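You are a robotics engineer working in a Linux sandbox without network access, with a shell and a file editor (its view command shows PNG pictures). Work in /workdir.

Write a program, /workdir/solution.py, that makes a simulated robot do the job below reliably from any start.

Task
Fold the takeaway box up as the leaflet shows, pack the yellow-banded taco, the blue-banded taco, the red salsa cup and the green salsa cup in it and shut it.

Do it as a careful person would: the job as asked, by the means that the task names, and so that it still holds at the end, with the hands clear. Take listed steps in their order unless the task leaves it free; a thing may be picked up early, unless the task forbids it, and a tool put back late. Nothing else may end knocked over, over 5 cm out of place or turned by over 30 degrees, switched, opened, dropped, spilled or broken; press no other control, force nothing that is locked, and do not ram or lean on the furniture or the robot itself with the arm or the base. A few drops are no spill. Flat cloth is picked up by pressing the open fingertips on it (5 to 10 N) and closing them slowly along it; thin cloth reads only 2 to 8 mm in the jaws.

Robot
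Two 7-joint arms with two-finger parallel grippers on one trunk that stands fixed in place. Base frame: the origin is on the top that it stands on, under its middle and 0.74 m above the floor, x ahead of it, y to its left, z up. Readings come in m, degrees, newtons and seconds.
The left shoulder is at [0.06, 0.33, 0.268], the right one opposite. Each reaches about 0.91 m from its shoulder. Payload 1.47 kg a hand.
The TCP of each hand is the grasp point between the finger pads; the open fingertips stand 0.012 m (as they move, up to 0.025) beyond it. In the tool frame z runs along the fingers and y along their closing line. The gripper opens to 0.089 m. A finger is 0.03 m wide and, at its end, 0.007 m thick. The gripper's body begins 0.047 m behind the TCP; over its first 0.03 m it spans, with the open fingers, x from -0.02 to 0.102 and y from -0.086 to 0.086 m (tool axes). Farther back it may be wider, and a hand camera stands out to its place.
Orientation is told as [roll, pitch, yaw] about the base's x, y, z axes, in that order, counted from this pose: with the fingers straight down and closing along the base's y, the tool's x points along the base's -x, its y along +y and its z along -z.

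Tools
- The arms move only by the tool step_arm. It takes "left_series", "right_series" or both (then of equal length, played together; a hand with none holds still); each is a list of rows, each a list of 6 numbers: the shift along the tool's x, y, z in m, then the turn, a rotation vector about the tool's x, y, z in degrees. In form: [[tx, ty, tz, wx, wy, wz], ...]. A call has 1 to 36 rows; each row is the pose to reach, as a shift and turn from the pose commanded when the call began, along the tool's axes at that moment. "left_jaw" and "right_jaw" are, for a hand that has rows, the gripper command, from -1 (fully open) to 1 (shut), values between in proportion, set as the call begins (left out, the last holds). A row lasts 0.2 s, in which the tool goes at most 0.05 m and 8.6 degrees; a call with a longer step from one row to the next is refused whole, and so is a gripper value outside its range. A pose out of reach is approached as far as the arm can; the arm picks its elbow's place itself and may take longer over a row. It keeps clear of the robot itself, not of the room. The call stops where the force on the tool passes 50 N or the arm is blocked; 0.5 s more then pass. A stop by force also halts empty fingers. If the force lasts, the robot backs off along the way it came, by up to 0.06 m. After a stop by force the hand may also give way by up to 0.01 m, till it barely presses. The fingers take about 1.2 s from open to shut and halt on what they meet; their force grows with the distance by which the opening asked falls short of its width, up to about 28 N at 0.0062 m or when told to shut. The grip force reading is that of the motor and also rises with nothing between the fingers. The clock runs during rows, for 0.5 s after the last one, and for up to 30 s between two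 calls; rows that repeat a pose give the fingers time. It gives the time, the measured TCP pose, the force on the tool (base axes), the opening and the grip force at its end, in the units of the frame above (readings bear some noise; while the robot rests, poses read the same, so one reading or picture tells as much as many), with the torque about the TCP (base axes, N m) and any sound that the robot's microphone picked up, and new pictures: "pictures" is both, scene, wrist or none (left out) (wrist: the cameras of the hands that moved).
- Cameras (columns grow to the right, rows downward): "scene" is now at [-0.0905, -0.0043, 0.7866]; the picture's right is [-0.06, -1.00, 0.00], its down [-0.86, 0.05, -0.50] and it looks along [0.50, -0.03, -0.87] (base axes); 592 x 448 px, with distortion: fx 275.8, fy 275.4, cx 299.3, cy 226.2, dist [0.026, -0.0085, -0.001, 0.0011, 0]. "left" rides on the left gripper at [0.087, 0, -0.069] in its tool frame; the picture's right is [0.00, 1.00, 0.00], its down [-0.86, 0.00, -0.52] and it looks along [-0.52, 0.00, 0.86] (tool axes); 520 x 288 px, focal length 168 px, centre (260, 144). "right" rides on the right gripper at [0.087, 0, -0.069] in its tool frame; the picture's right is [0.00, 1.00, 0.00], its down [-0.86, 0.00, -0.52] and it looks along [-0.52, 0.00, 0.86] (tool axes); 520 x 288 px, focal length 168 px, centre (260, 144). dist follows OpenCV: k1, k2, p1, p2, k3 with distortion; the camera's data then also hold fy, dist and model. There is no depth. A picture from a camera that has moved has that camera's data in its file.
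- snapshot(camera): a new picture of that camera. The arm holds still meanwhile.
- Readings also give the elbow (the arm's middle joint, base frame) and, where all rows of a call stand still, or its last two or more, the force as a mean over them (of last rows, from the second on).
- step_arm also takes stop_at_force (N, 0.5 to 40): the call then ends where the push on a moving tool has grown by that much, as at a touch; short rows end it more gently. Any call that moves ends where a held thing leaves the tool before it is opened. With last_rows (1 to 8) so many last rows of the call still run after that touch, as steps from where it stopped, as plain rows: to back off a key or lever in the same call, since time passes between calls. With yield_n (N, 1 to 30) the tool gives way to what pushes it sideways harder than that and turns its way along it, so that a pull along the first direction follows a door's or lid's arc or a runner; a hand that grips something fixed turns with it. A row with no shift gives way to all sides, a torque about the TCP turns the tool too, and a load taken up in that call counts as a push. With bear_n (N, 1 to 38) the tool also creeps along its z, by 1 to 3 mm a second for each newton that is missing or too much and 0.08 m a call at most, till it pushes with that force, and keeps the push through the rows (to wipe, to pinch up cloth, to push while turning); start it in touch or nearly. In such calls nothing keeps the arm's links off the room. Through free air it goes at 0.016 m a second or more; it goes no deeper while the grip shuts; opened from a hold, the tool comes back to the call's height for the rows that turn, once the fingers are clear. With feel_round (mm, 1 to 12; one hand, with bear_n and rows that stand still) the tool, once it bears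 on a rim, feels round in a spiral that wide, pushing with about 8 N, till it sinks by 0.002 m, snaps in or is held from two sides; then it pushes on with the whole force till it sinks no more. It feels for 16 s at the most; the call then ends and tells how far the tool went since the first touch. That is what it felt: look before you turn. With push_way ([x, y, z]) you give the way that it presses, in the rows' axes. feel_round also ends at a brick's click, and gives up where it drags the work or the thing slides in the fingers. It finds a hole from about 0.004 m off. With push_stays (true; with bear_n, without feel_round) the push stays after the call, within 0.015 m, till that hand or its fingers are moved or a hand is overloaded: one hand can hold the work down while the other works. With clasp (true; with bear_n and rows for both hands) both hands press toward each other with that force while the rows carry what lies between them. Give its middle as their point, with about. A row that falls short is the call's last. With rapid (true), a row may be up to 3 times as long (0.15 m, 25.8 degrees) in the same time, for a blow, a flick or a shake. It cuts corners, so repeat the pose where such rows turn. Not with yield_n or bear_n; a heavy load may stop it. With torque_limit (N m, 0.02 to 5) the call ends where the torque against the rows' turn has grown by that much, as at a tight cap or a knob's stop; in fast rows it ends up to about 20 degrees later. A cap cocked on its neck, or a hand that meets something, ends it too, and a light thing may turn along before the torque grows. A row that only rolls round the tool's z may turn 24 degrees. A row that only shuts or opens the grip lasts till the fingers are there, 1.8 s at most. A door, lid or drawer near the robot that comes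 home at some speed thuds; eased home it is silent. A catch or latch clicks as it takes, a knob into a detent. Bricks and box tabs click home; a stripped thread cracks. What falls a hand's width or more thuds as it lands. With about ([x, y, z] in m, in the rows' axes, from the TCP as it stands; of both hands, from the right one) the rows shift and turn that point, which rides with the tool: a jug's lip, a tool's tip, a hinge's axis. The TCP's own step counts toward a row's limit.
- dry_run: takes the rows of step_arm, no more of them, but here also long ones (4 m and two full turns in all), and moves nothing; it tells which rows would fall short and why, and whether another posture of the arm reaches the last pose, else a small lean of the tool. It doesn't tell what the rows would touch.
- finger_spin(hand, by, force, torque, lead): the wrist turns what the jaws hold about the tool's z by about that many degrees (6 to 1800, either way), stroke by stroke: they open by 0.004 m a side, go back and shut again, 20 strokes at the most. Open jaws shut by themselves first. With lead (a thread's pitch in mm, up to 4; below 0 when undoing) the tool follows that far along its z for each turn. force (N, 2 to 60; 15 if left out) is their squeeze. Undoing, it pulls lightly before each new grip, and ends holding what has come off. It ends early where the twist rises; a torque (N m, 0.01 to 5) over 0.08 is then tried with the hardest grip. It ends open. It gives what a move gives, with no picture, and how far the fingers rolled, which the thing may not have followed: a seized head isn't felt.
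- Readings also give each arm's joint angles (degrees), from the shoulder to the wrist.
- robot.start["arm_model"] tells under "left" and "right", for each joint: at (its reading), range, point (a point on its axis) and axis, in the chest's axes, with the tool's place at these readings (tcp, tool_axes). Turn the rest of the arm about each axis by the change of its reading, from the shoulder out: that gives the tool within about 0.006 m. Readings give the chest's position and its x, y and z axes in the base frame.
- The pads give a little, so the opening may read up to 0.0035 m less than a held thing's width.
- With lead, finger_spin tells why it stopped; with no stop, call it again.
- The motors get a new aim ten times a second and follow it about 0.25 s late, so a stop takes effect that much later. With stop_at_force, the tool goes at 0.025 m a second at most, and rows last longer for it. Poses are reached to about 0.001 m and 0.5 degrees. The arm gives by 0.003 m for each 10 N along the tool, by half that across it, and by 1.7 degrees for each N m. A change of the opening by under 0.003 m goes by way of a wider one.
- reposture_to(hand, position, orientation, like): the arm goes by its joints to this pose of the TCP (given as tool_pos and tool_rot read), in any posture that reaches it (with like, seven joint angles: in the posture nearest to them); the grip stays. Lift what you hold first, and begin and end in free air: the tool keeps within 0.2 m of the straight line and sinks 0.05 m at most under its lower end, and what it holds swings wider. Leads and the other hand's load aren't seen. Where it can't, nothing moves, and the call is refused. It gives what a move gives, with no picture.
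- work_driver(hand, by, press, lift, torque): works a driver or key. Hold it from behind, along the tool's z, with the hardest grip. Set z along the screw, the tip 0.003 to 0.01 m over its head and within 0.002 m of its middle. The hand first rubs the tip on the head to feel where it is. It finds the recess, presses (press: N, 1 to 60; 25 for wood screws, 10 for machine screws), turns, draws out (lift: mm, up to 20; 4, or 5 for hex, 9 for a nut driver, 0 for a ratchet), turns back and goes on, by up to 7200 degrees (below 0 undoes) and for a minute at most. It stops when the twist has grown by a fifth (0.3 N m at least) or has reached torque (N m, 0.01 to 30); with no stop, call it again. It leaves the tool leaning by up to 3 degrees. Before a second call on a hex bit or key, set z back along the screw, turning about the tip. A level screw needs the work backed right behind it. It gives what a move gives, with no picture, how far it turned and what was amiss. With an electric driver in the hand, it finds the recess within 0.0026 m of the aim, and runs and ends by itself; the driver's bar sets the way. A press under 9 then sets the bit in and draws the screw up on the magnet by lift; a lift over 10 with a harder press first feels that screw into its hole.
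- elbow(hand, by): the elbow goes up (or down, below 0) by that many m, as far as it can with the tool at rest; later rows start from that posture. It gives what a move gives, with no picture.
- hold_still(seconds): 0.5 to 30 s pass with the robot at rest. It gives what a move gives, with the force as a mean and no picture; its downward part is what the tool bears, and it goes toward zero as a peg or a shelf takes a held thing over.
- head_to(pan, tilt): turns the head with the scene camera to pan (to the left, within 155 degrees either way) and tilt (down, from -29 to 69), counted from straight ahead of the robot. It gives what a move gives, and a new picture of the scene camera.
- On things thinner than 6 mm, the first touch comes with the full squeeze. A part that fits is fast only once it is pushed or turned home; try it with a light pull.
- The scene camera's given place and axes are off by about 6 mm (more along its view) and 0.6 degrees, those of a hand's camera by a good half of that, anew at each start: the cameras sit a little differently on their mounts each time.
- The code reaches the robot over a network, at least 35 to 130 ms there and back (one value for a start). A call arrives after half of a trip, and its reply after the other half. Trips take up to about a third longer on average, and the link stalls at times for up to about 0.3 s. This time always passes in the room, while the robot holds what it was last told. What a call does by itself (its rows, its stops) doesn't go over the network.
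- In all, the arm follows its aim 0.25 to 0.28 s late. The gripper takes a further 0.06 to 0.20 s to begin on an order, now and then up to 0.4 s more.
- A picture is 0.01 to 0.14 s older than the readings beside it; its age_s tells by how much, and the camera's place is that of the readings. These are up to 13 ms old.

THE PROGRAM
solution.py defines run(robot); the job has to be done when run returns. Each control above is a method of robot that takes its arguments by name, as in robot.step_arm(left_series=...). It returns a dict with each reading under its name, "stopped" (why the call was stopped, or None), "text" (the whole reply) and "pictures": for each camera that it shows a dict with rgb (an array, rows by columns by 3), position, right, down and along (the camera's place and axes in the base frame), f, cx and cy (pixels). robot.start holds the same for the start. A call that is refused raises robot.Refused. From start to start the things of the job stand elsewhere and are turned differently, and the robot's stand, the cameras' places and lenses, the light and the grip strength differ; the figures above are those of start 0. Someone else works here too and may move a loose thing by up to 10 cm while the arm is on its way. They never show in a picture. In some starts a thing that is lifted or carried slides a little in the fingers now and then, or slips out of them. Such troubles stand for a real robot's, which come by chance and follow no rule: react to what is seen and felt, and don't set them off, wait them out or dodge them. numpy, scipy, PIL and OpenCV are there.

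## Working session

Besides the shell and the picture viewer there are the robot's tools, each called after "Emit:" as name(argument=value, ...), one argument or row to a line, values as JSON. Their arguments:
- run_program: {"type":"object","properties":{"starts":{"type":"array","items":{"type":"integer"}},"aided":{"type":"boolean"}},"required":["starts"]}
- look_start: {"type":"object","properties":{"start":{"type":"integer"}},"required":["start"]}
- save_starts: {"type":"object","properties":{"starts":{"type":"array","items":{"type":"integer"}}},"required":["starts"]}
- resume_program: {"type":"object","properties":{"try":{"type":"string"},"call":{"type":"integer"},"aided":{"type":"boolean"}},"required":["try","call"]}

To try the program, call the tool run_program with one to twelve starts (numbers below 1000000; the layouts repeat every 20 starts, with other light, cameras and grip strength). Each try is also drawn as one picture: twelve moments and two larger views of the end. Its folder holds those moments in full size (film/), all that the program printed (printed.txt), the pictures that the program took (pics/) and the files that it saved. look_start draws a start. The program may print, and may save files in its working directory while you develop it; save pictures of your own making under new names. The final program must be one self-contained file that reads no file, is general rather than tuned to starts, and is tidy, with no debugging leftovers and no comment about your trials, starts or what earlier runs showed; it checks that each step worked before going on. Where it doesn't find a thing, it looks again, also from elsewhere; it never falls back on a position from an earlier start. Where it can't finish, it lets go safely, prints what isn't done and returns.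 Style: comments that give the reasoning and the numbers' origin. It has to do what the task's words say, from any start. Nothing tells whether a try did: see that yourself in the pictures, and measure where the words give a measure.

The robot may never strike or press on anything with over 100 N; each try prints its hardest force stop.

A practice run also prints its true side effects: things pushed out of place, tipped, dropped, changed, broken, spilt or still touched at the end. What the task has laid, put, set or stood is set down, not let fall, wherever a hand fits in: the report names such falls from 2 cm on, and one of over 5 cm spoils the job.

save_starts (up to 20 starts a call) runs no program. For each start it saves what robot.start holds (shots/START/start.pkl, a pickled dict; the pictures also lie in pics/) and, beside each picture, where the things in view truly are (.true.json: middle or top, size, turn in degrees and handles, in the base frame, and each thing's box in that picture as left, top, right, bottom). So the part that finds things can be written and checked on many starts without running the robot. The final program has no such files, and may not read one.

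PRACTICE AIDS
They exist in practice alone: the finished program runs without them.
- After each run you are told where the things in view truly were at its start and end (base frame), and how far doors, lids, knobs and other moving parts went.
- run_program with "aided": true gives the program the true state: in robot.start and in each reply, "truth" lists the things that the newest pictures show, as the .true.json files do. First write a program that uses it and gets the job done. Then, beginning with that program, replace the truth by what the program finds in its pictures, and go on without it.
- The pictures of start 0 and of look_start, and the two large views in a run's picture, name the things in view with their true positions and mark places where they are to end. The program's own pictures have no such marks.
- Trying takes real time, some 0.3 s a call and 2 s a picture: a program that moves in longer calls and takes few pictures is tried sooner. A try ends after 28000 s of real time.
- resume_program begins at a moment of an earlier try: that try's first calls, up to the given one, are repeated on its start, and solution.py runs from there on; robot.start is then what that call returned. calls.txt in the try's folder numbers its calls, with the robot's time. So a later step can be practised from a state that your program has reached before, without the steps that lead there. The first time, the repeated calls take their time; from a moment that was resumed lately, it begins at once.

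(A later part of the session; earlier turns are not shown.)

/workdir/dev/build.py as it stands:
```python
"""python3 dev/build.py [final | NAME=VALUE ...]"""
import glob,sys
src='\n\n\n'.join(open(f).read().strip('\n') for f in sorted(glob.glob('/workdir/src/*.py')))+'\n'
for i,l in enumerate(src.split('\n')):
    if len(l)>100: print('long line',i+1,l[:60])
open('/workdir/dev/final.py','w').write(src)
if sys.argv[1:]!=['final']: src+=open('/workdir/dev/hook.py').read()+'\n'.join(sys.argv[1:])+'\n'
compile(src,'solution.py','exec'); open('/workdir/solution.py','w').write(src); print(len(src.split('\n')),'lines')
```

```bash
cd /workdir && cat src/70_food.py src/80_lid.py src/90_main.py
```

```text
# ---------------------------------------------------------------------------- packing the food
#
# A grasp is (toward, tilt, roll, shift): the heading on which the hand has its camera, the
# wrist's lean that way, its lean to the left of that, and how far toward the camera from the
# food's middle the fingers are. The food goes into the box with the camera to the front.

TILTS = (12, 20, 28, 0, -12, -25, -38, -50)
LOW = 0.02  # food is carried no higher than need be, so that a slip does it no harm


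def fits_box(grasp):
    """A tilt of 12 degrees or more keeps the hand off the upright lid."""
    return grasp[1] >= 12 and grasp[3] == 0


def turned_up(grasp):
    """The grasp once a fallen cup has been turned back by one step, or as far as the hand can lean.

    From 30 degrees short of that it settles by itself: on its foot if it lay on its side, and on
    its side if it stood on its lid.
    """
    return [grasp[0], np.clip(grasp[1] - math.copysign(CUP_LYING, grasp[3]), -50, 30), 0, 0]


def food_width(name):
    return TACO_SIZE[1] if name in TACOS else CUP_WIDTH


def grasp_pose(hand, name, foot, toward, tilt, roll, shift):
    """The pose that holds a food which stands at foot: a taco by its sides, a cup by its rim.

    For a taco the lowest corner of the 30 mm wide fingers stays 3.5 mm above the table; on a cup
    they reach 12 mm past the rim.
    """
    low = 0.0035 + 0.015 * heading(abs(tilt))[1] + 0.02 * heading(abs(roll))[1]
    held_z = TACO_SIZE[2] / 2 if name in TACOS else CUP_HEIGHT - 0.002
    tip_z = low if name in TACOS else held_z - 0.012 * heading(tilt)[0]
    lean = tilt * heading(toward) + roll * heading(toward + 90)
    tip = foot + np.r_[(tip_z - held_z) * np.tan(np.radians(lean)) + shift * heading(toward), tip_z]
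    easiest = hand.bearing(foot) + 180 * hand.side
    return tip_pose(tip, easiest + wrapped(toward + 180 - easiest), lean, food_width(name))


def foot_of(job, place):
    """A fallen cup is taken 5 mm lower than a standing one."""
    return np.r_[place[:2], 2 * HALF_THICK * inside(job.card, place) - 0.005 * (place[3] > 0)]


def go_over(hand, name):
    """Go over a food with the most upright grasp that has room and is within reach.

    Close to the arm's own base there may be none that fits the box; then any other has to do.
    """
    job, opening = hand.job, food_width(name) + 0.024
    place = job.food[name]
    if name in TACOS:
        ways = itertools.product((place[2], place[2] + 180), TILTS, (0, -8, 8, -15, 15),
                                 (0, -0.028, 0.028))
    elif place[3] == CUP_LYING:  # its rim is 13 mm from its middle
        ways = [(place[2], tilt, 0, 0.013) for tilt in (28, 20, 12, 0)]
        ways += [(place[2] + 180, tilt, 0, -0.013) for tilt in (-50, -38, -25)]
    else:
        ways = itertools.product(range(0, 360, 15), (28, 20) if place[3] else TILTS, (0,), (0,))
    grasps = np.array(list(ways), float)
    poses = np.array([grasp_pose(hand, name, foot_of(job, place), *grasp) for grasp in grasps])
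    gaps = Room(hand, opening, skip=name).shafts(poses)
    # The farther the hand leans in taking a fallen cup, the farther it can turn it.
    costs = (np.abs(grasps) @ [0, -1 if place[3] else 1, 3, 500] + 2000 * np.maximum(0.03 - gaps, 0)
             + 0.05 * np.abs(poses[:, 3] - 180 * hand.side)
             + [0 if fits_box(grasp) else 60 for grasp in grasps])
    for _ in range(12):
        best = costs.argmin()
        path = route(Room(hand, opening), hand.aim, raised(poses[best], 0.09))
        if hand.reaches(path + [poses[best]]):
            hand.go(path, opening, rest=2)
            return grasps[best]
        # Grasps within some 15 degrees of this one are likely to fail too.
        costs += 60 * np.exp(-(((poses - poses[best])[:, 3:] / [25, 15, 15]) ** 2).sum(1))
    raise Upset(f'the {name} is out of reach')


def close_in(hand, name):
    """Bring the open fingers round a food. Returns the grasp.

    It is looked at from 90 mm up and again with the fingertips just above it; if it is not
    where it was, the approach begins anew.
    """
    job = hand.job
    for _ in range(3):
        grasp = go_over(hand, name)
        for height in (0.035, 0.0):
            was = job.food.pop(name)
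            # From low down a cup looks much the same whichever way up it is.
            place = job.sight(hand, name, was, None if height else [was[3]])
            if place is None:
                raise Upset(f'the {name} is gone')
            job.food[name] = place
            twist = wrapped(place[2] - was[2], 180 if name in TACOS else 360)
            if np.linalg.norm((place - was)[:2]) > 0.015 or abs(twist) > 15 or place[3] != was[3]:
                break
            grasp[0] += twist
            pose = grasp_pose(hand, name, foot_of(job, place), *grasp)
            if not height:
                miss = hand.miss(hand.aim)
                hand.go(raised(pose + miss, 0.035))
                hand.feel_to(pose + miss, 6)
                return grasp
            hand.feel_to(raised(pose, height), 6, rest=2)
    raise Upset(f'the {name} does not stay in one place')


def pick_up(hand, name, grasp):
    """Grip just hard enough, and lift. Returns balls that enclose the load, in tool axes.

    An opening 3 mm short of a taco's width gives about 7 N, which its brittle shell bears; a
    roll makes it wider between the fingers. A cup gets 5 mm and 13 N. The fingers cannot make
    small changes in place, so they open before each new try.
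    """
    pose, width = hand.aim, food_width(name)
    least, ask = (4, width - 0.0031) if name in TACOS else (9, width - 0.0052)
    if hand.job.food[name][3] == 180:
        ask -= 0.007  # on its lid, a cup can be held only by its narrower body
    for tighter in (0, 0.0012, 0.0024):
        hand.jaws(ask + 0.0013 * abs(grasp[2]) / 15 - tighter)
        if hand.grip > least:
            hand.laden = True
            hand.go([raised(pose, 0.006), raised(pose, 0.012), raised(pose, LOW)], rest=2)
            if hand.grip > least - 1:
                balls = np.array(food_balls(name, hand.job.food.pop(name)))
                return np.c_[(balls[:, :3] - pose[:3]) @ tool_axes(pose), balls[:, 3]]
            hand.go(pose, pace=0.006, rest=1)
            hand.laden = False
        hand.jaws(width + 0.009, 2)
    raise Upset(f'the {name} is not between the fingers')


def set_down(hand, name, pose):
    """Lower a food till it stands, and let go of it. A touch much too early is something else."""
    if hand.grip < 2:
        raise Upset(f'the {name} has slipped out')
    hand.feel_to(raised(pose + hand.miss(hand.aim), 0.016), 5, rest=0)
    hand.go(raised(hand.aim, -0.016), touch=4, rest=1)
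    hand.laden = False
    hand.jaws(food_width(name) + 0.007, 3)
    hand.go(raised(hand.aim, 0.09), pace=0.03)
    hand.take_aim()


def put_aside(hand, name, grasp, load):
    """Stand a food on the nearest spot where it can be taken with a grasp that fits the box."""
    places = grid((0.24, 0.26 * hand.side, grasp[0]), (0.04, 0.12, 90), (0.02, 0.02, 15))
    poses, uprights, turned_round = (
        np.array([grasp_pose(hand, name, p * [1, 1, 0], p[2] + turn, *rest) for p in places])
        for turn, rest in ((0, grasp[1:]), (0, (12, 0, 0)), (180, (12, 0, 0))))
    gaps = Room(hand, food_width(name) + 0.024).shafts
    room = np.minimum(Room(hand, hand.width, load).shafts(poses),
                      np.maximum(gaps(uprights), gaps(turned_round)))
    best = np.argmin(2000 * np.maximum(0.04 - room, 0)
                     + np.linalg.norm((poses - hand.aim)[:, :4] * [100, 100, 0, 0.1], axis=1))
    hand.travel(raised(poses[best], LOW), load=load, pace=0.03, rest=2)
    set_down(hand, name, poses[best])
    hand.job.food[name] = np.r_[places[best] * [1, 1, name in TACOS], 0]


def put_in(hand, name, grasp, load):
    """Carry a food to the box's side, and from there over the 62 mm wall to its spot."""
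    job = hand.job

    def at(x, y, z):
        return grasp_pose(hand, name, job.card.to_base([x, y, z]), job.card['turn'], *grasp[1:])

    for _ in range(3):
        porch = np.array([at(-0.02, 0.16 * hand.side, z) for z in (LOW, 0.045, 0.076)])
        free = np.minimum(Room(hand, hand.width, load).gaps(porch), 0.008)
        hand.travel(porch[free.argmax()], load=load, pace=0.03, rest=2)
        if not box_moved(hand):
            hand.go([porch[-1], porch[-1], at(*SPOTS[name], 0.076)], pace=0.03, rest=2)
            set_down(hand, name, at(*SPOTS[name], 2 * HALF_THICK))
            hand.jaws(OPEN)
            job.note_place(name, job.sight(hand, name, job.card.to_base([*SPOTS[name], 0])))
            return
    raise Upset('the box does not stay in one place')


def move_food(hand, name):
    """Take a food and put it in the box, or else aside. Returns whether it went in."""
    grasp = close_in(hand, name)
    taken_at, fallen = hand.aim, hand.job.food[name][3] > 0
    load = pick_up(hand, name, grasp)
    try:
        if fits_box(grasp) and not fallen:
            put_in(hand, name, grasp, load)
            return True
        put_aside(hand, name, turned_up(grasp) if fallen else grasp, load)
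        return False
    except Upset:
        if hand.laden and hand.grip > 2:
            hand.travel(raised(taken_at, LOW), load=load, pace=0.03, rest=2)
            set_down(hand, name, taken_at)
        elif hand.laden:
            hand.laden = False
            hand.go(raised(hand.aim, 0.06))  # what has slipped out may lie right beside it
        raise


def pack(job, name):
    """Fetch a food, put it on its spot in the box and see that it is there."""
    if not job.packed:
        # All of the floor has to be on the table, as far as the robot's own body allows.
        bring_to(job, min(job.card['x'], max(job.edge - 0.065, 0.315)))
    try:
        if name not in job.food:
            look_for(job, name)
        if name not in job.packed:
            hand = job.left if job.food[name][1] > job.card['y'] else job.right
            stand_aside(hand.other)
            for _ in range(3):
                if move_food(hand, name):
                    break
            review(hand)
    except Upset:
        job.mislaid.add(name)
        raise


def push_tacos(job):
    """Slide both tacos 35 mm toward the right wall, which makes room for the cups.

    They end 8 mm from that wall, so that the lid's wing still fits in.
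    """
    hand, name = job.right, TACOS[1]

    def at(y, z):
        return job.pose([SPOTS[name][0], y, z], -180, 12)

    stand_aside(hand.other)
    hand.travel(at(0.053, 0.10), 0, rest=2)
    confirm(hand)
    hand.feel_to(at(0.053, 0.012), 6)
    hand.go(at(0.0135, 0.012), pace=0.008, rest=1)
    hand.go([at(0.02, 0.012), at(0.02, 0.11)], pace=0.03)
    hand.jaws(OPEN)
    place = job.sight(hand, name)
    if place is not None:
        job.packed[name] = job.card.to_box(np.r_[place[:2], 0])[:2]
    review(hand)
# ---------------------------------------------------------------------------- shutting the lid


def flap_pose(hand, away=0.0):
    """Fingers 16 mm from the crease of the lid's flap.

    They lie in its plane and come in aslant from their own side, which keeps the wrist in range.
    """
    job, s = hand.job, hand.side
    rotation, shift = job.card.frames()['tuck']
    cos, sin = heading(35)
    along, across = np.array([cos, -s * sin, 0]), np.array([sin, s * cos, 0])
    axes = rotation @ np.c_[across, np.cross(along, across), along]
    tip = rotation @ [-0.2615, 0.015 * s, 0] + shift
    return pose_of(tip - axes[:, 2] * (finger_length(0) + away), axes, 270 * s + job.card['turn'])


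def take_flap(hand):
    hand.travel(flap_pose(hand, 0.07), AJAR, rest=2)
    confirm(hand)
    pinch(hand, flap_pose(hand))


def leave_flap(hand):
    hand.jaws(AJAR, 3)
    hand.go(flap_pose(hand, 0.07))


def fold_wing(job, hand):
    """Hold the lid by its flap and sweep a wing round to 168 degrees; it springs back to 95."""
    s = hand.side
    # The creases of lid and flap have not been bent yet; what the fit gave them is the wall's.
    job.card = job.card.but({'back': job.card['back'] + 0.7 * job.card['lid'], 'lid': 0, 'tuck': 0})

    def at(angle, along=0.038):
        rotation, shift = job.card.frames()['lid']
        out, inward = on_panel(angle, along) - [0, HALF_THICK]
        point = job.card.to_box(rotation @ [-0.2025, (0.0865 + out) * s, inward] + shift)
        # The finger's corner does the pushing: first its front face, past 90 degrees its back.
        point += [np.interp(angle, [75, 105], [-0.008, 0.008]), 0.015 * s, 0]
        return job.pose(point, 270 * s, np.interp(angle, [0, 60, 120, 160], [-3, 0, 24, 32]),
                        s * np.interp(angle, [0, 90, 160], [8, 16, 10]))

    take_flap(hand.other)
    hand.travel(raised(at(-30, 0.045), 0.07), 0)
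    hand.go([at(-30, 0.04)] + [at(a, np.interp(a, [0, 40], [0.033, 0.038]))
                               for a in np.linspace(-12, 168, 23)], rest=2)
    job.wait(10)
    hand.go([at(a) for a in np.linspace(168, 70, 8)] + [at(62, 0.06), raised(at(62, 0.07), 0.03)])
    job.expect({f'{hand.name} wing': 95})
    leave_flap(hand.other)
    review(hand)


def crease_lid(job):
    """Bend the flap to 102 degrees and the lid to 45; they spring back to about half of that.

    A new crease is several times as stiff as one that has been bent, too stiff for the mere
    fingertip that is to bring the lid down.
    """
    hand = job.left

    def swing(angles, press):
        """The fingers press along the lid, by so many m, to keep the box from sliding."""
        start, path = job.card, []
        for share in np.linspace(0, 1, 13)[1:]:
            job.card = start.but({k: start[k] + share * (a - start[k]) for k, a in angles.items()})
            toward_hinge = job.card.frames()['lid'][0][:, 0]
            path.append(flap_pose(hand) + np.r_[press * toward_hinge, 0, 0, 0])
        hand.go(path, rest=2)

    stand_aside(hand.other)
    take_flap(hand)
    swing({'lid': 0, 'tuck': 102}, 0.003)
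    job.wait(6)
    # The back wall has 6 degrees of play, which is taken up first.
    swing({'back': 91, 'lid': 6, 'tuck': 90}, 0.003)
    swing({'lid': 45, 'tuck': 52}, 0.003)
    job.wait(3)
    swing({'lid': 22}, 0)
    leave_flap(hand)
    job.expect({'lid': 22, 'tuck': 52})
    review(hand)


def shut(job):
    """Bring the lid down by its flap, and steer the flap in behind the front wall.

    The hand is half open. Its front finger draws the flap down and in; its back finger comes
    to lie on the lid and presses it home. The other hand is a stop behind the box. slope is
    the lid's angle to the table, bend the flap's angle to the lid.
    """
    hand, stop, opening = job.left, job.right, 0.062
    first_slope, first_bend = 180 - job.card['back'] - job.card['lid'], job.card['tuck']
    wall, miss = heading(89), np.zeros(6)  # the back wall is pulled against its ears

    def on_flap(slope, bend, along=0.035):
        """X and Z of a point on the flap's outside."""
        return ([-WALL_X, HALF_THICK] + 0.0585 * wall + 0.123 * heading(slope)
                + along * heading(slope - bend) + HALF_THICK * heading(slope - bend + 90))

    def finger(point, lean, lean_y=0):
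        return job.pose([point[0], 0.012, point[1]], 270, lean, lean_y, opening,
                        (0, opening / 2, 0))

    def at(slope, bend):
        lean = np.interp(slope, [18, 22, 27, 32, 38, 45, 55, 70, 95],
                         [16, 12, 8, 4.5, 2, 0, 0, -6, -10])
        return finger(on_flap(slope, bend, np.interp(slope, [55, 80], [0.035, 0.03])), lean,
                      np.interp(slope, [25, 50], [3, 8]))

    def steer(path, **options):
        """The flap has some 8 mm of play, so the arm's miss is made up after each move."""
        hand.go([pose + miss for pose in path], rest=2, **options)
        miss[:2] += hand.miss(path[-1])[:2]
        if np.linalg.norm(hand.force) > 22:  # shutting takes 15 N at the most
            raise Upset('the lid jams')

    def behind(x, z, y=0.012):
        return job.pose([x, -y, z], 0, -13, -8, 0.05, FAR_SIDE)

    stand_aside(stop)
    hand.travel(raised(at(first_slope, first_bend - 5), 0.04), opening, rest=2)
    confirm(hand)
    steer([at(first_slope, first_bend - 5)], pace=0.01)
    # The flap's crease gives as the lid's does.
    for slope, bend in np.linspace([first_slope, first_bend], [55, 74], 4)[1:]:
        steer([at(slope, bend)], pace=0.01)
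    job.expect({'back': 91, 'lid': 34, 'tuck': 75})
    stop.travel(behind(-0.08, 0.035, 0.02), 0.05)
    stop.go(behind(-0.066, 0.028), rest=1)
    stop.go(stop.aim + stop.miss(stop.aim) * [1, 1, 0, 0, 0, 0], rest=1)
    # The pull on the flap slides the box back against the stop.
    job.card = job.card.but({'x': job.card['x'] - 0.0025})
    # Bent to 115 degrees, the flap has its edge 10 mm inside the front wall as it comes down.
    for path in ([at(50, 86), at(45, 97)], [at(38, 108)], [at(32, 114)]):
        steer(path, pace=0.012)
    for slope, bend in ((27, 116), (22, 115), (18, 111)):
        steer([at(slope, bend)], pace=0.006)
    x, z = on_flap(18, 106)
    steer([finger((x + 0.001, z + 0.002), 9), finger((x + 0.006, z + 0.002), 3)], spin=2.5)
    steer([finger((x + 0.014, z + 0.001), 0), finger((x + 0.02, 0.061), 0)], pace=0.003)
    steer([finger((x + 0.02, 0.056), 0)], pace=0.002)
    job.wait(15)
    hand.go([finger((x + 0.02, z + 0.02), 0), finger((x + 0.03, z + 0.08), 10, 10)], pace=0.01)
    stop.go([behind(-0.08, 0.035), behind(-0.08, 0.09, 0.03)])
    job.expect({'lid': 90, 'tuck': 90})
    review(hand)


def push_back(job):
    """Slide the box back till its front wall is 15 mm short of the table's edge."""
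    hand, way = job.left, job.card['x'] + WALL_X + 0.015 - job.edge

    def at(x, z):
        return job.pose([WALL_X + x, 0, z], 180, 15, offset=FAR_SIDE)

    stand_aside(hand.other)
    hand.travel(at(0.03, 0.06), 0, rest=2)
    confirm(hand)
    hand.feel_to([at(0.02, 0.03), at(-way, 0.03)])
    hand.go([at(0.02 - way, 0.03), at(0.03 - way, 0.09)], pace=0.02)
    job.expect({'x': job.card['x'] - way})
    review(hand)
# ---------------------------------------------------------------------------- the job

EAR_IN = 65  # from this angle on, the rising side wall pushes an ear the rest of the way


def steps(job):
    """The work in its order: what each step is, how to tell that it is done, and how to do it."""
    def bent(angle, *folds):
        return lambda: min(job.card[fold] for fold in folds) > angle

    yield 'find the blank', lambda: job.edge is not None, partial(survey, job)
    yield 'raise the front wall', bent(72, 'front'), partial(fold_front, job)
    yield 'crease the back wall', bent(14, 'back'), partial(crease_back, job)
    for hand in (job.right, job.left):
        yield (f'crease the {hand.name} rim', bent(35, f'{hand.name} rim'),
               partial(crease_rim, job, hand))
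    yield 'raise the back wall', bent(76, 'back'), partial(fold_back, job)
    for hand in (job.left, job.right):
        yield (f'fold the {hand.name} ears in',
               bent(EAR_IN, f'{hand.name} front ear', f'{hand.name} back ear'),
               partial(fold_ears, job, hand))
    yield 'lock one side wall', lambda: len(job.locked) > 0, partial(fold_side, job)
    yield 'lock the other side wall', lambda: len(job.locked) > 1, partial(fold_side, job)
    for name in TACOS + CUPS:
        if name == CUPS[0]:
            yield ('make room for the cups', lambda: job.packed[TACOS[1]][1] < -0.008,
                   partial(push_tacos, job))
        yield f'pack the {name}', lambda name=name: name in job.packed, partial(pack, job, name)
    for hand in (job.left, job.right):
        yield (f'fold the {hand.name} wing in', bent(87, f'{hand.name} wing'),
               partial(fold_wing, job, hand))
    yield ('crease the flap and the lid', lambda: job.card['tuck'] > 40 and job.card['lid'] > 12,
           partial(crease_lid, job))
    yield 'shut the lid', lambda: job.card['back'] + job.card['lid'] > 174, partial(shut, job)
    yield ("bring the box back from the table's edge", lambda: job.card['x'] + WALL_X < job.edge,
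           partial(push_back, job))


def back_out(job):
    """Let go and draw back along the fingers. The hand that holds the box down goes last."""
    for hand in sorted(job.hands.values(), key=lambda hand: hand.force[2]):
        if hand.laden and hand.grip > 2:
            hand.go(hand.pose * [1, 1, 0, 1, 1, 1], touch=4)
        hand.laden = False
        if hand.width > 0.0012 and hand.grip > 2:
            hand.jaws(min(hand.width + 0.02, OPEN))
        pose = hand.pose
        if Room(hand, hand.width).gaps(pose[None])[0] < 0.02:
            with contextlib.suppress(Upset):  # as far as the arm can
                hand.go([pose, pose - np.r_[0.07 * tool_axes(pose)[:, 2], 0, 0, 0]], pace=0.015)


def see_to(job, what, done, step):
    """Do a step till it is seen to be done; after an upset, draw back and look first."""
    upset = False
    for tries_left in range(4, -1, -1):
        try:
            if upset:
                back_out(job)
                job.worked = list(FOLDS)
                if job.edge is not None:
                    review(job.left)
                upset = False
            if done():
                return
            if tries_left:
                step()
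        except (Upset, job.robot.Refused) as reason:
            print(f'While trying to {what}: {reason}.')
            upset = True
    raise GiveUp(f'four tries to {what} have failed')


def run(robot):
    job = Job(robot)
    to_do = list(steps(job))
    try:
        while to_do:
            see_to(job, *to_do[0])
            del to_do[0]
        print('The box is folded, packed and shut.')
    except GiveUp as reason:
        with contextlib.suppress(Upset, robot.Refused):
            back_out(job)
        print(f'Stopped, as {reason}. Not done: {"; ".join(what for what, _, _ in to_do)}.')
```

```bash
cd /workdir && for r in runs/088_*; do echo "## $r"; grep -E "TIGHT|PRINT|MOVED|END" $r/log.txt | cut -c1-160; grep FOOD $r/log.txt | tail -2 | head -1; grep -E '!!' $r/log.txt | grep -v -E 'left the tool|click' | cut -c1-160 | sort | uniq -c; done
```

```text
## runs/088_start0
PRINT The box is folded, packed and shut.
END cpu110 real1424
FOOD yelIN[-3,-62,17]y-0t0 bluIN[2,-21,17]y-0t0 redIN[-27,42,18]y-74t0 greIN[24,45,18]y-80t0
      1    !! step_arm ["stopped in row 2 (right hand): the force on the tool changed by as much as was asked; the commanded pose now lies on the row's line, as far alo
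## runs/088_start11
PRINT While trying to pack the blue-banded taco: the blue-banded taco is gone.
PRINT The box is folded, packed and shut.
END cpu112 real1454
FOOD yelIN[2,-61,17]y-0t0 bluIN[6,-19,17]y-0t0 redIN[-29,43,18]y26t0 greIN[23,43,18]y25t0
      1    !! step_arm ["stopped in row 1 (left hand): the force on the tool changed by as much as was asked; the commanded pose now lies on the row's line, as far alon
      1    !! step_arm ["stopped in row 2 (left hand): the force on the tool changed by as much as was asked; the commanded pose now lies on the row's line, as far alon
      1    !! step_arm ["stopped in row 2 (right hand): the force on the tool changed by as much as was asked; the commanded pose now lies on the row's line, as far alo
      1    !! step_arm ['the right upper arm leant on something, up to 8 N']
## runs/088_start13
PRINT The box is folded, packed and shut.
END cpu105 real1409
FOOD yelIN[0,-60,17]y-0t0 bluIN[0,-19,17]y-0t0 redIN[-30,45,18]y-84t0 greIN[25,45,18]y-4t0
      1    !! step_arm ["stopped in row 2 (left hand): the force on the tool changed by as much as was asked; the commanded pose now lies on the row's line, as far alon
## runs/088_start14
PRINT The box is folded, packed and shut.
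END cpu112 real1399
FOOD yelIN[-2,-60,17]y-1t0 bluIN[-3,-20,17]y0t0 redIN[-29,43,18]y-85t0 greIN[22,42,18]y21t0
      1    !! step_arm ["stopped in row 2 (left hand): the force on the tool changed by as much as was asked; the commanded pose now lies on the row's line, as far alon
      1    !! step_arm ["stopped in row 2 (right hand): the force on the tool changed by as much as was asked; the commanded pose now lies on the row's line, as far alo
## runs/088_start17
PRINT The box is folded, packed and shut.
END cpu105 real1393
FOOD yelIN[-1,-61,17]y-1t0 bluIN[0,-19,17]y-1t0 redIN[-27,43,18]y84t0 greIN[25,43,18]y52t0
      1    !! step_arm ["stopped in row 2 (left hand): the force on the tool changed by as much as was asked; the commanded pose now lies on the row's line, as far alon
      1    !! step_arm ["stopped in row 2 (right hand): the force on the tool changed by as much as was asked; the commanded pose now lies on the row's line, as far alo
## runs/088_start18
PRINT The box is folded, packed and shut.
END cpu104 real1400
FOOD yelIN[-3,-61,17]y-1t0 bluIN[0,-20,17]y0t0 redIN[-27,42,18]y37t0 greIN[23,43,18]y28t0
## runs/088_start19
PRINT While trying to pack the blue-banded taco: the right hand was stopped: stopped in row 10 (right hand): the held thing left the tool; the commanded pose is
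PRINT The box is folded, packed and shut.
END cpu113 real1496
FOOD yelIN[0,-59,17]y0t0 bluIN[0,-19,17]y0t0 redIN[-26,43,18]y33t0 greIN[26,42,18]y77t0
      1    !! step_arm ["stopped in row 2 (left hand): the force on the tool changed by as much as was asked; the commanded pose now lies on the row's line, as far alon
      1    !! step_arm ["stopped in row 2 (right hand): the force on the tool changed by as much as was asked; the commanded pose now lies on the row's line, as far alo
## runs/088_start2
PRINT While trying to pack the yellow-banded taco: the yellow-banded taco is gone.
PRINT The box is folded, packed and shut.
END cpu108 real1369
FOOD yelIN[0,-59,17]y-0t0 bluIN[1,-19,17]y-0t0 redIN[-27,41,18]y65t0 greIN[23,43,18]y52t0
## runs/088_start5
PRINT While trying to pack the yellow-banded taco: the right hand was stopped: stopped in row 10 (right hand): the held thing left the tool; the commanded pose 
PRINT The box is folded, packed and shut.
END cpu117 real1424
FOOD yelIN[1,-57,17]y-0t0 bluIN[-1,-18,17]y-0t0 redIN[-25,44,18]y-21t0 greIN[21,41,18]y38t0
## runs/088_start6
PRINT The box is folded, packed and shut.
END cpu101 real1430
FOOD yelIN[3,-57,17]y-1t0 bluIN[-2,-16,17]y0t0 redIN[-25,42,18]y10t0 greIN[25,43,18]y-42t0
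      1    !! step_arm ["stopped in row 2 (right hand): the force on the tool changed by as much as was asked; the commanded pose now lies on the row's line, as far alo
## runs/088_start7
PRINT The box is folded, packed and shut.
END cpu107 real1384
FOOD yelIN[4,-59,17]y-0t0 bluIN[-1,-18,17]y-0t0 redIN[-24,42,18]y78t0 greIN[24,41,18]y-72t0
      1    !! step_arm ["stopped in row 1 (right hand): the force on the tool changed by as much as was asked; the commanded pose now lies on the row's line, as far alo
## runs/088_start8
PRINT The box is folded, packed and shut.
END cpu106 real1373
FOOD yelIN[2,-61,17]y-0t0 bluIN[1,-20,17]y-0t0 redIN[-29,43,18]y52t0 greIN[22,41,18]y64t0
      1    !! step_arm ["stopped in row 2 (left hand): the force on the tool changed by as much as was asked; the commanded pose now lies on the row's line, as far alon
      1    !! step_arm ["stopped in row 2 (right hand): the force on the tool changed by as much as was asked; the commanded pose now lies on the row's line, as far alo
```

View /workdir/runs/088_start2/film.png

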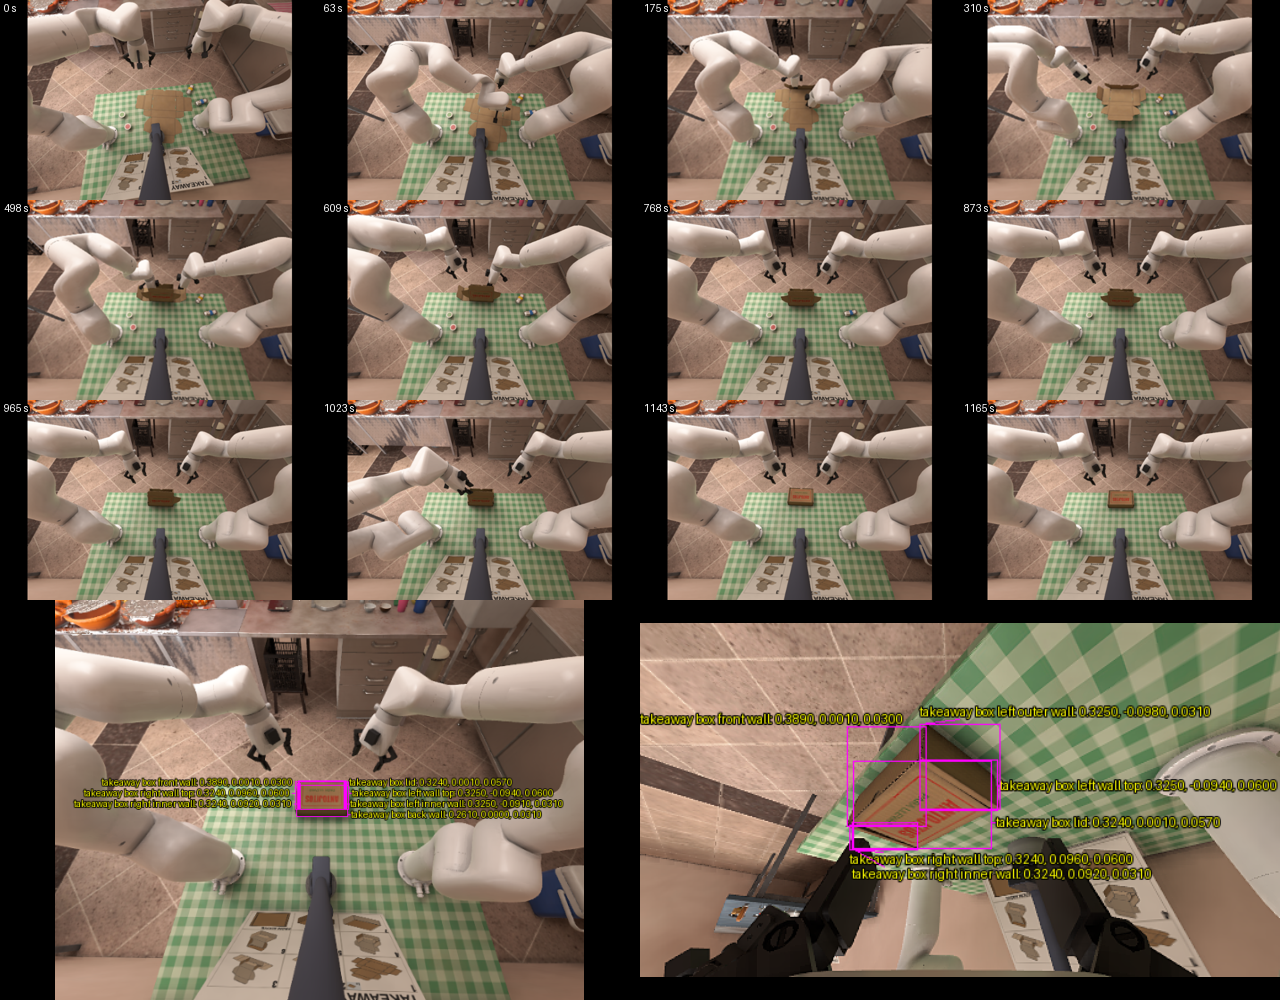

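```bash
cd /workdir && grep -n -B12 -A8 'leant on' runs/088_start11/log.txt | cut -c1-190; grep -n -B6 -A6 'is gone' runs/088_start11/log.txt | cut -c1-170; grep -l 'leant on' runs/08*/log.txt runs/07*/log.txt 2>/dev/null
```

```text
339-PRINT While trying to pack the blue-banded taco: the blue-banded taco is gone.
340-  stand_by:3T t800 L[59,149,179] e[-1,-2,-1] F[0,0,0] w88.9 g0 
341-  stand_by:3T t805 R[58,-147,172] e[0,1,0] F[0,0,0] w62.5 g0 
342-  stand_by:6J t807 R[60,-149,180] e[0,1,0] F[0,0,0] w88.8 g0 
343-REVIEW t806.9 at[0.315,-0.000,-0] err[0.4,-0.1,-0.3] fit0.93 front=90 back=84 LO=90 LR=89/85 LI=91 LFE=90 LBE=90 RO=90 RR=89 RI=91 RFE=90 RBE=90
344-  joints [32,-11,-14,135,19,67,55] [105,-56,-73,133,-33,74,99]
345-FOOD yelIN[-3,-40,17]y0t0 blu? red[2,1] gre[1,0]
346-  stand_by:3T t810 L[60,229,178] e[1,-1,-2] F[0,0,0] w88.9 g0 
347-  stand_by:3T t814 R[42,-440,260] e[-1,0,2] F[0,-1,0] w88.8 g0 
348-  go_over:26 t817 R[-314,-460,104] e[0,1,0] F[0,0,0] w62.9 g0 
349-GRASP blu [0.002,-0.461,-60.0,0.0] [-60.0,28.0,0.0,0.0]
350-SIGHT blu [-2.0,3.0,0.0,0.0,0.0]
351:   !! step_arm ['the right upper arm leant on something, up to 8 N']
352-  close_in:26F t821 R[-318,-458,49] e[0,0,0] F[0,0,0] w62.9 g0 
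353-SIGHT blu [-1.0,3.0,0.0,0.0,0.0]
354-  close_in:23 t822 R[-318,-458,49] e[0,0,0] F[0,0,1] w62.9 g0 
355-  close_in:24F t824 R[-319,-457,15] e[-1,1,1] F[0,0,0] w62.9 g0 
356-  pick_up:12J t826 R[-319,-455,11] e[-1,1,1] F[0,0,0] w38.1 g5 
357-  pick_up:15 t828 R[-319,-457,30] e[-1,-1,0] F[0,0,0] w38.1 g6 
358-  put_in:10T t835 R[-23,-160,30] e[-1,0,0] F[0,0,-1] w38.1 g5 
359-  put_in:12 t839 R[-8,13,86] e[-2,0,0] F[0,1,-1] w38.1 g6 
333-SIGHT blu [-3.0,1.0,2.0,0.0,0.0]
334-  go_over:26 t795 R[-260,-478,104] e[0,0,1] F[0,0,0] w62.5 g0 
335-GRASP blu [0.054,-0.478,-71.0,0.0] [-71.0,28.0,0.0,0.0]
336-SIGHT blu [-1.0,1.0,2.0,0.0,0.0]
337-  close_in:26F t798 R[-260,-478,49] e[0,0,0] F[0,0,0] w62.5 g0 
338-SIGHT blu None
339:PRINT While trying to pack the blue-banded taco: the blue-banded taco is gone.
340-  stand_by:3T t800 L[59,149,179] e[-1,-2,-1] F[0,0,0] w88.9 g0 
341-  stand_by:3T t805 R[58,-147,172] e[0,1,0] F[0,0,0] w62.5 g0 
342-  stand_by:6J t807 R[60,-149,180] e[0,1,0] F[0,0,0] w88.8 g0 
343-REVIEW t806.9 at[0.315,-0.000,-0] err[0.4,-0.1,-0.3] fit0.93 front=90 back=84 LO=90 LR=89/85 LI=91 LFE=90 LBE=90 RO=90 RR=89 RI=91 RFE=90 RBE=90
344-  joints [32,-11,-14,135,19,67,55] [105,-56,-73,133,-33,74,99]
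345-FOOD yelIN[-3,-40,17]y0t0 blu? red[2,1] gre[1,0]
runs/088_start11/log.txt
runs/078_start0/log.txt
```

```bash
cd /workdir && grep -n -B6 -A4 'leant on' runs/078_start0/log.txt | cut -c1-190; grep -n -E ' 8(1[0-9]|2[0-9])\.[0-9] s' runs/088_start11/calls.txt | cut -c1-200; ls runs/088_start11/film; ls runs/088_start11/pics | sed -n 1,400p | tr '\n' ' ' | cut -c1-3000; cat dev/lib.py
```

```text
144-  stand_by:3T t337 R[57,-147,169] e[0,0,-1] F[0,0,0] w50.1 g0 
145-  stand_by:6J t339 R[60,-150,179] e[0,0,-1] F[0,0,0] w88.9 g0 
146-CASE 0.315 0.03
147-  stand_by:3T t341 L[61,151,181] e[1,1,1] F[0,0,0] w88.8 g0 
148-  stand_by:3T t342 R[60,-151,180] e[0,-1,0] F[0,0,0] w88.9 g0 
149-  stand_by:3T t344 R[60,-231,179] e[0,-1,-1] F[0,0,0] w88.9 g0 
150:   !! step_arm ['the left upper arm leant on something, up to 4 N']
151-  shut:37T t349 L[-92,12,239] e[1,0,-2] F[0,0,0] w62.0 g0 
152-  shut:39 t351 L[-75,12,197] e[0,1,-1] F[0,0,0] w62.0 g0 
153-  shut:42 t353 L[-45,11,189] e[0,0,-1] F[0,0,0] w62.0 g0 
154-  shut:42 t355 L[-20,14,178] e[0,2,0] F[0,0,0] w62.0 g0 
389:389 810.1 s step_arm
390:390 813.5 s step_arm
391:391 813.5 s snapshot
392:392 813.6 s snapshot
393:393 814.1 s dry_run
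394:394 817.4 s step_arm
395:395 817.5 s snapshot
396:396 820.9 s step_arm
397:397 821.0 s snapshot
398:398 822.0 s step_arm
399:399 824.1 s step_arm
400:400 826.3 s step_arm
401:401 827.8 s step_arm
00_0s.png
01_91s.png
02_225s.png
03_365s.png
04_520s.png
05_658s.png
06_814s.png
07_898s.png
08_962s.png
09_1053s.png
10_1174s.png
11_1198s.png
000_left.json 000_left.png 000_right.json 000_right.png 000_scene.json 000_scene.png 007_scene.json 007_scene.png 008_scene.json 008_scene.png 009_left.json 009_left.png 010_right.json 010_right.png 014_left.json 014_left.png 015_right.json 015_right.png 019_left.json 019_left.png 020_right.json 020_right.png 024_scene.json 024_scene.png 025_left.json 025_left.png 026_right.json 026_right.png 032_left.json 032_left.png 033_scene.json 033_scene.png 069_scene.json 069_scene.png 070_left.json 070_left.png 071_right.json 071_right.png 075_right.json 075_right.png 076_scene.json 076_scene.png 087_scene.json 087_scene.png 088_left.json 088_left.png 089_right.json 089_right.png 091_left.json 091_left.png 092_scene.json 092_scene.png 123_scene.json 123_scene.png 124_left.json 124_left.png 125_right.json 125_right.png 128_right.json 128_right.png 129_scene.json 129_scene.png 139_scene.json 139_scene.png 140_left.json 140_left.png 141_right.json 141_right.png 144_left.json 144_left.png 145_scene.json 145_scene.png 162_scene.json 162_scene.png 163_left.json 163_left.png 164_right.json 164_right.png 167_right.json 167_right.png 168_scene.json 168_scene.png 183_scene.json 183_scene.png 184_left.json 184_left.png 185_right.json 185_right.png 187_left.json 187_left.png 188_scene.json 188_scene.png 206_scene.json 206_scene.png 207_left.json 207_left.png 208_right.json 208_right.png 210_right.json 210_right.png 211_scene.json 211_scene.png 235_scene.json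 235_scene.png 236_left.json 236_left.png 237_right.json 237_right.png 240_left.json 240_left.png 241_scene.json 241_scene.png 250_scene.json 250_scene.png 251_left.json 251_left.png 252_right.json 252_right.png 254_left.json 254_left.png 255_scene.json 255_scene.png 279_scene.json 279_scene.png 280_left.json 280_left.png 281_right.json 281_right.png 283_left.json 283_left.png 284_scene.json 284_scene.png 331_scene.json 331_scene.png 332_left.json 332_left.png 333_right.json 333_right.png 335_right.json 335_right.png 336_scene.json 336_scene.png 368_scene.json 368_scene.png 369_left.json 369_left.png 370_right.json 370_right.png 373_left.json 373_left.png 374_scene.json 374_scene.png 383_scene.json 383_scene.png 384_left.json 384_left.png 385_right.json 385_right.png 389_right.json 389_right.png 391_right.json 391_right.png 397_right.json 397_right.png 398_scene.json 398_scene.png 405_right.json 405_right.png 408_scene.json 408_scene.png 409_left.json 409_left.png 410_right.json 410_right.png 414_right.json 414_right.png 417_right.json 417_right.png 419_right.json 419_right.png 423_scene.json 423_scene.png 424_left.json 424_left.png 425_right.json 425_right.png 428_right.json 428_right.png 429_scene.json 429_scene.png 432_right.json 432_right.png 434_right.json 434_right.png 440_right.json 440_right.png 441_scene.json 441_scene.png 449_right.json 449_right.png 453_scene.json 453_scene.png 454_left.json 454_left.png 455_right.json 455_right.png 458_right.json 458_right.png 459_scene.json 459_scene.png 464_right.jso
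import sys,time; sys.path.insert(0,'/workdir/dev')
from data import *
exec(compile(open('/workdir/dev/final.py').read(),'final','exec'))
```

```bash
cd /workdir && python3 -c "
from PIL import Image
a=[Image.open('runs/088_start11/'+f).convert('RGB') for f in ('pics/429_scene.png','pics/441_scene.png','pics/432_right.png','pics/434_right.png')]
W=Image.new('RGB',(1184,448+288))
W.paste(a[0],(0,0));W.paste(a[1],(592,0));W.paste(a[2],(0,448));W.paste(a[3],(592,448));W.save('/tmp/a.png')"; sed -n '386,402p' runs/088_start11/calls.txt | head -3; cat runs/088_start11/printed.txt
```

```text
386 807.0 s snapshot
387 807.1 s snapshot
388 807.2 s snapshot
While trying to pack the blue-banded taco: the blue-banded taco is gone.
The box is folded, packed and shut.
```

View /tmp/a.png

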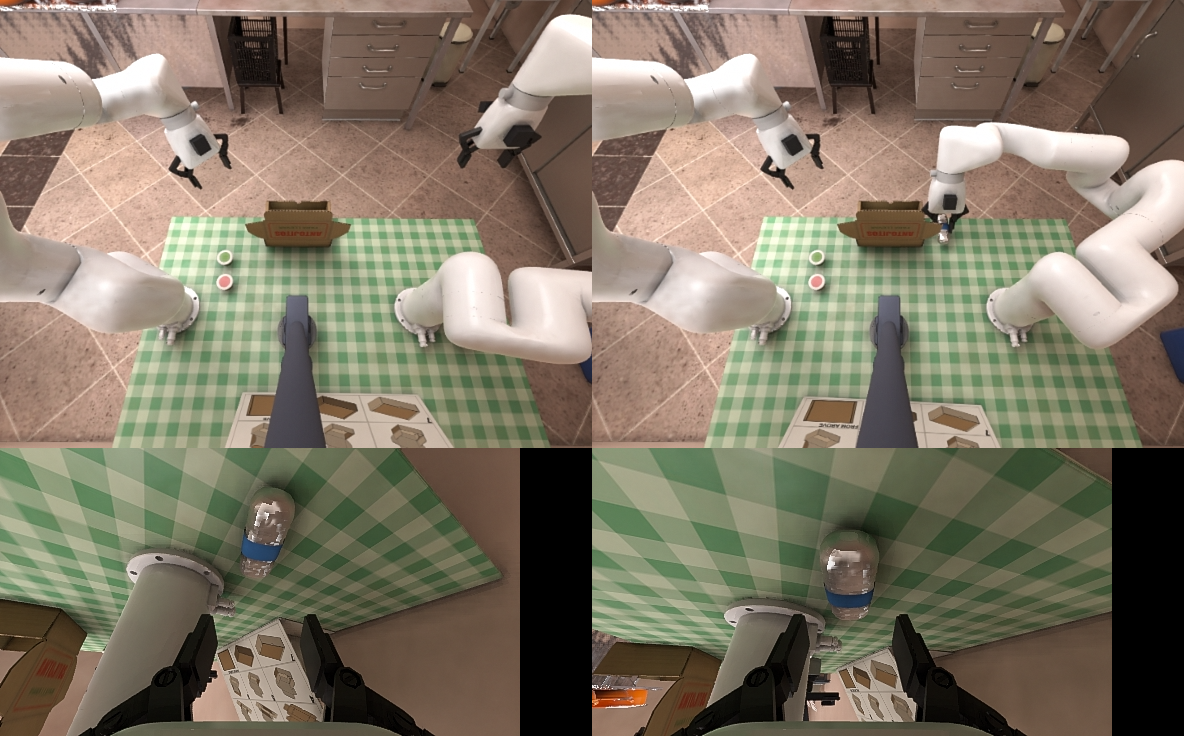

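```bash
cd /workdir && python3 dev/build.py
```

```text
2146 lines
```

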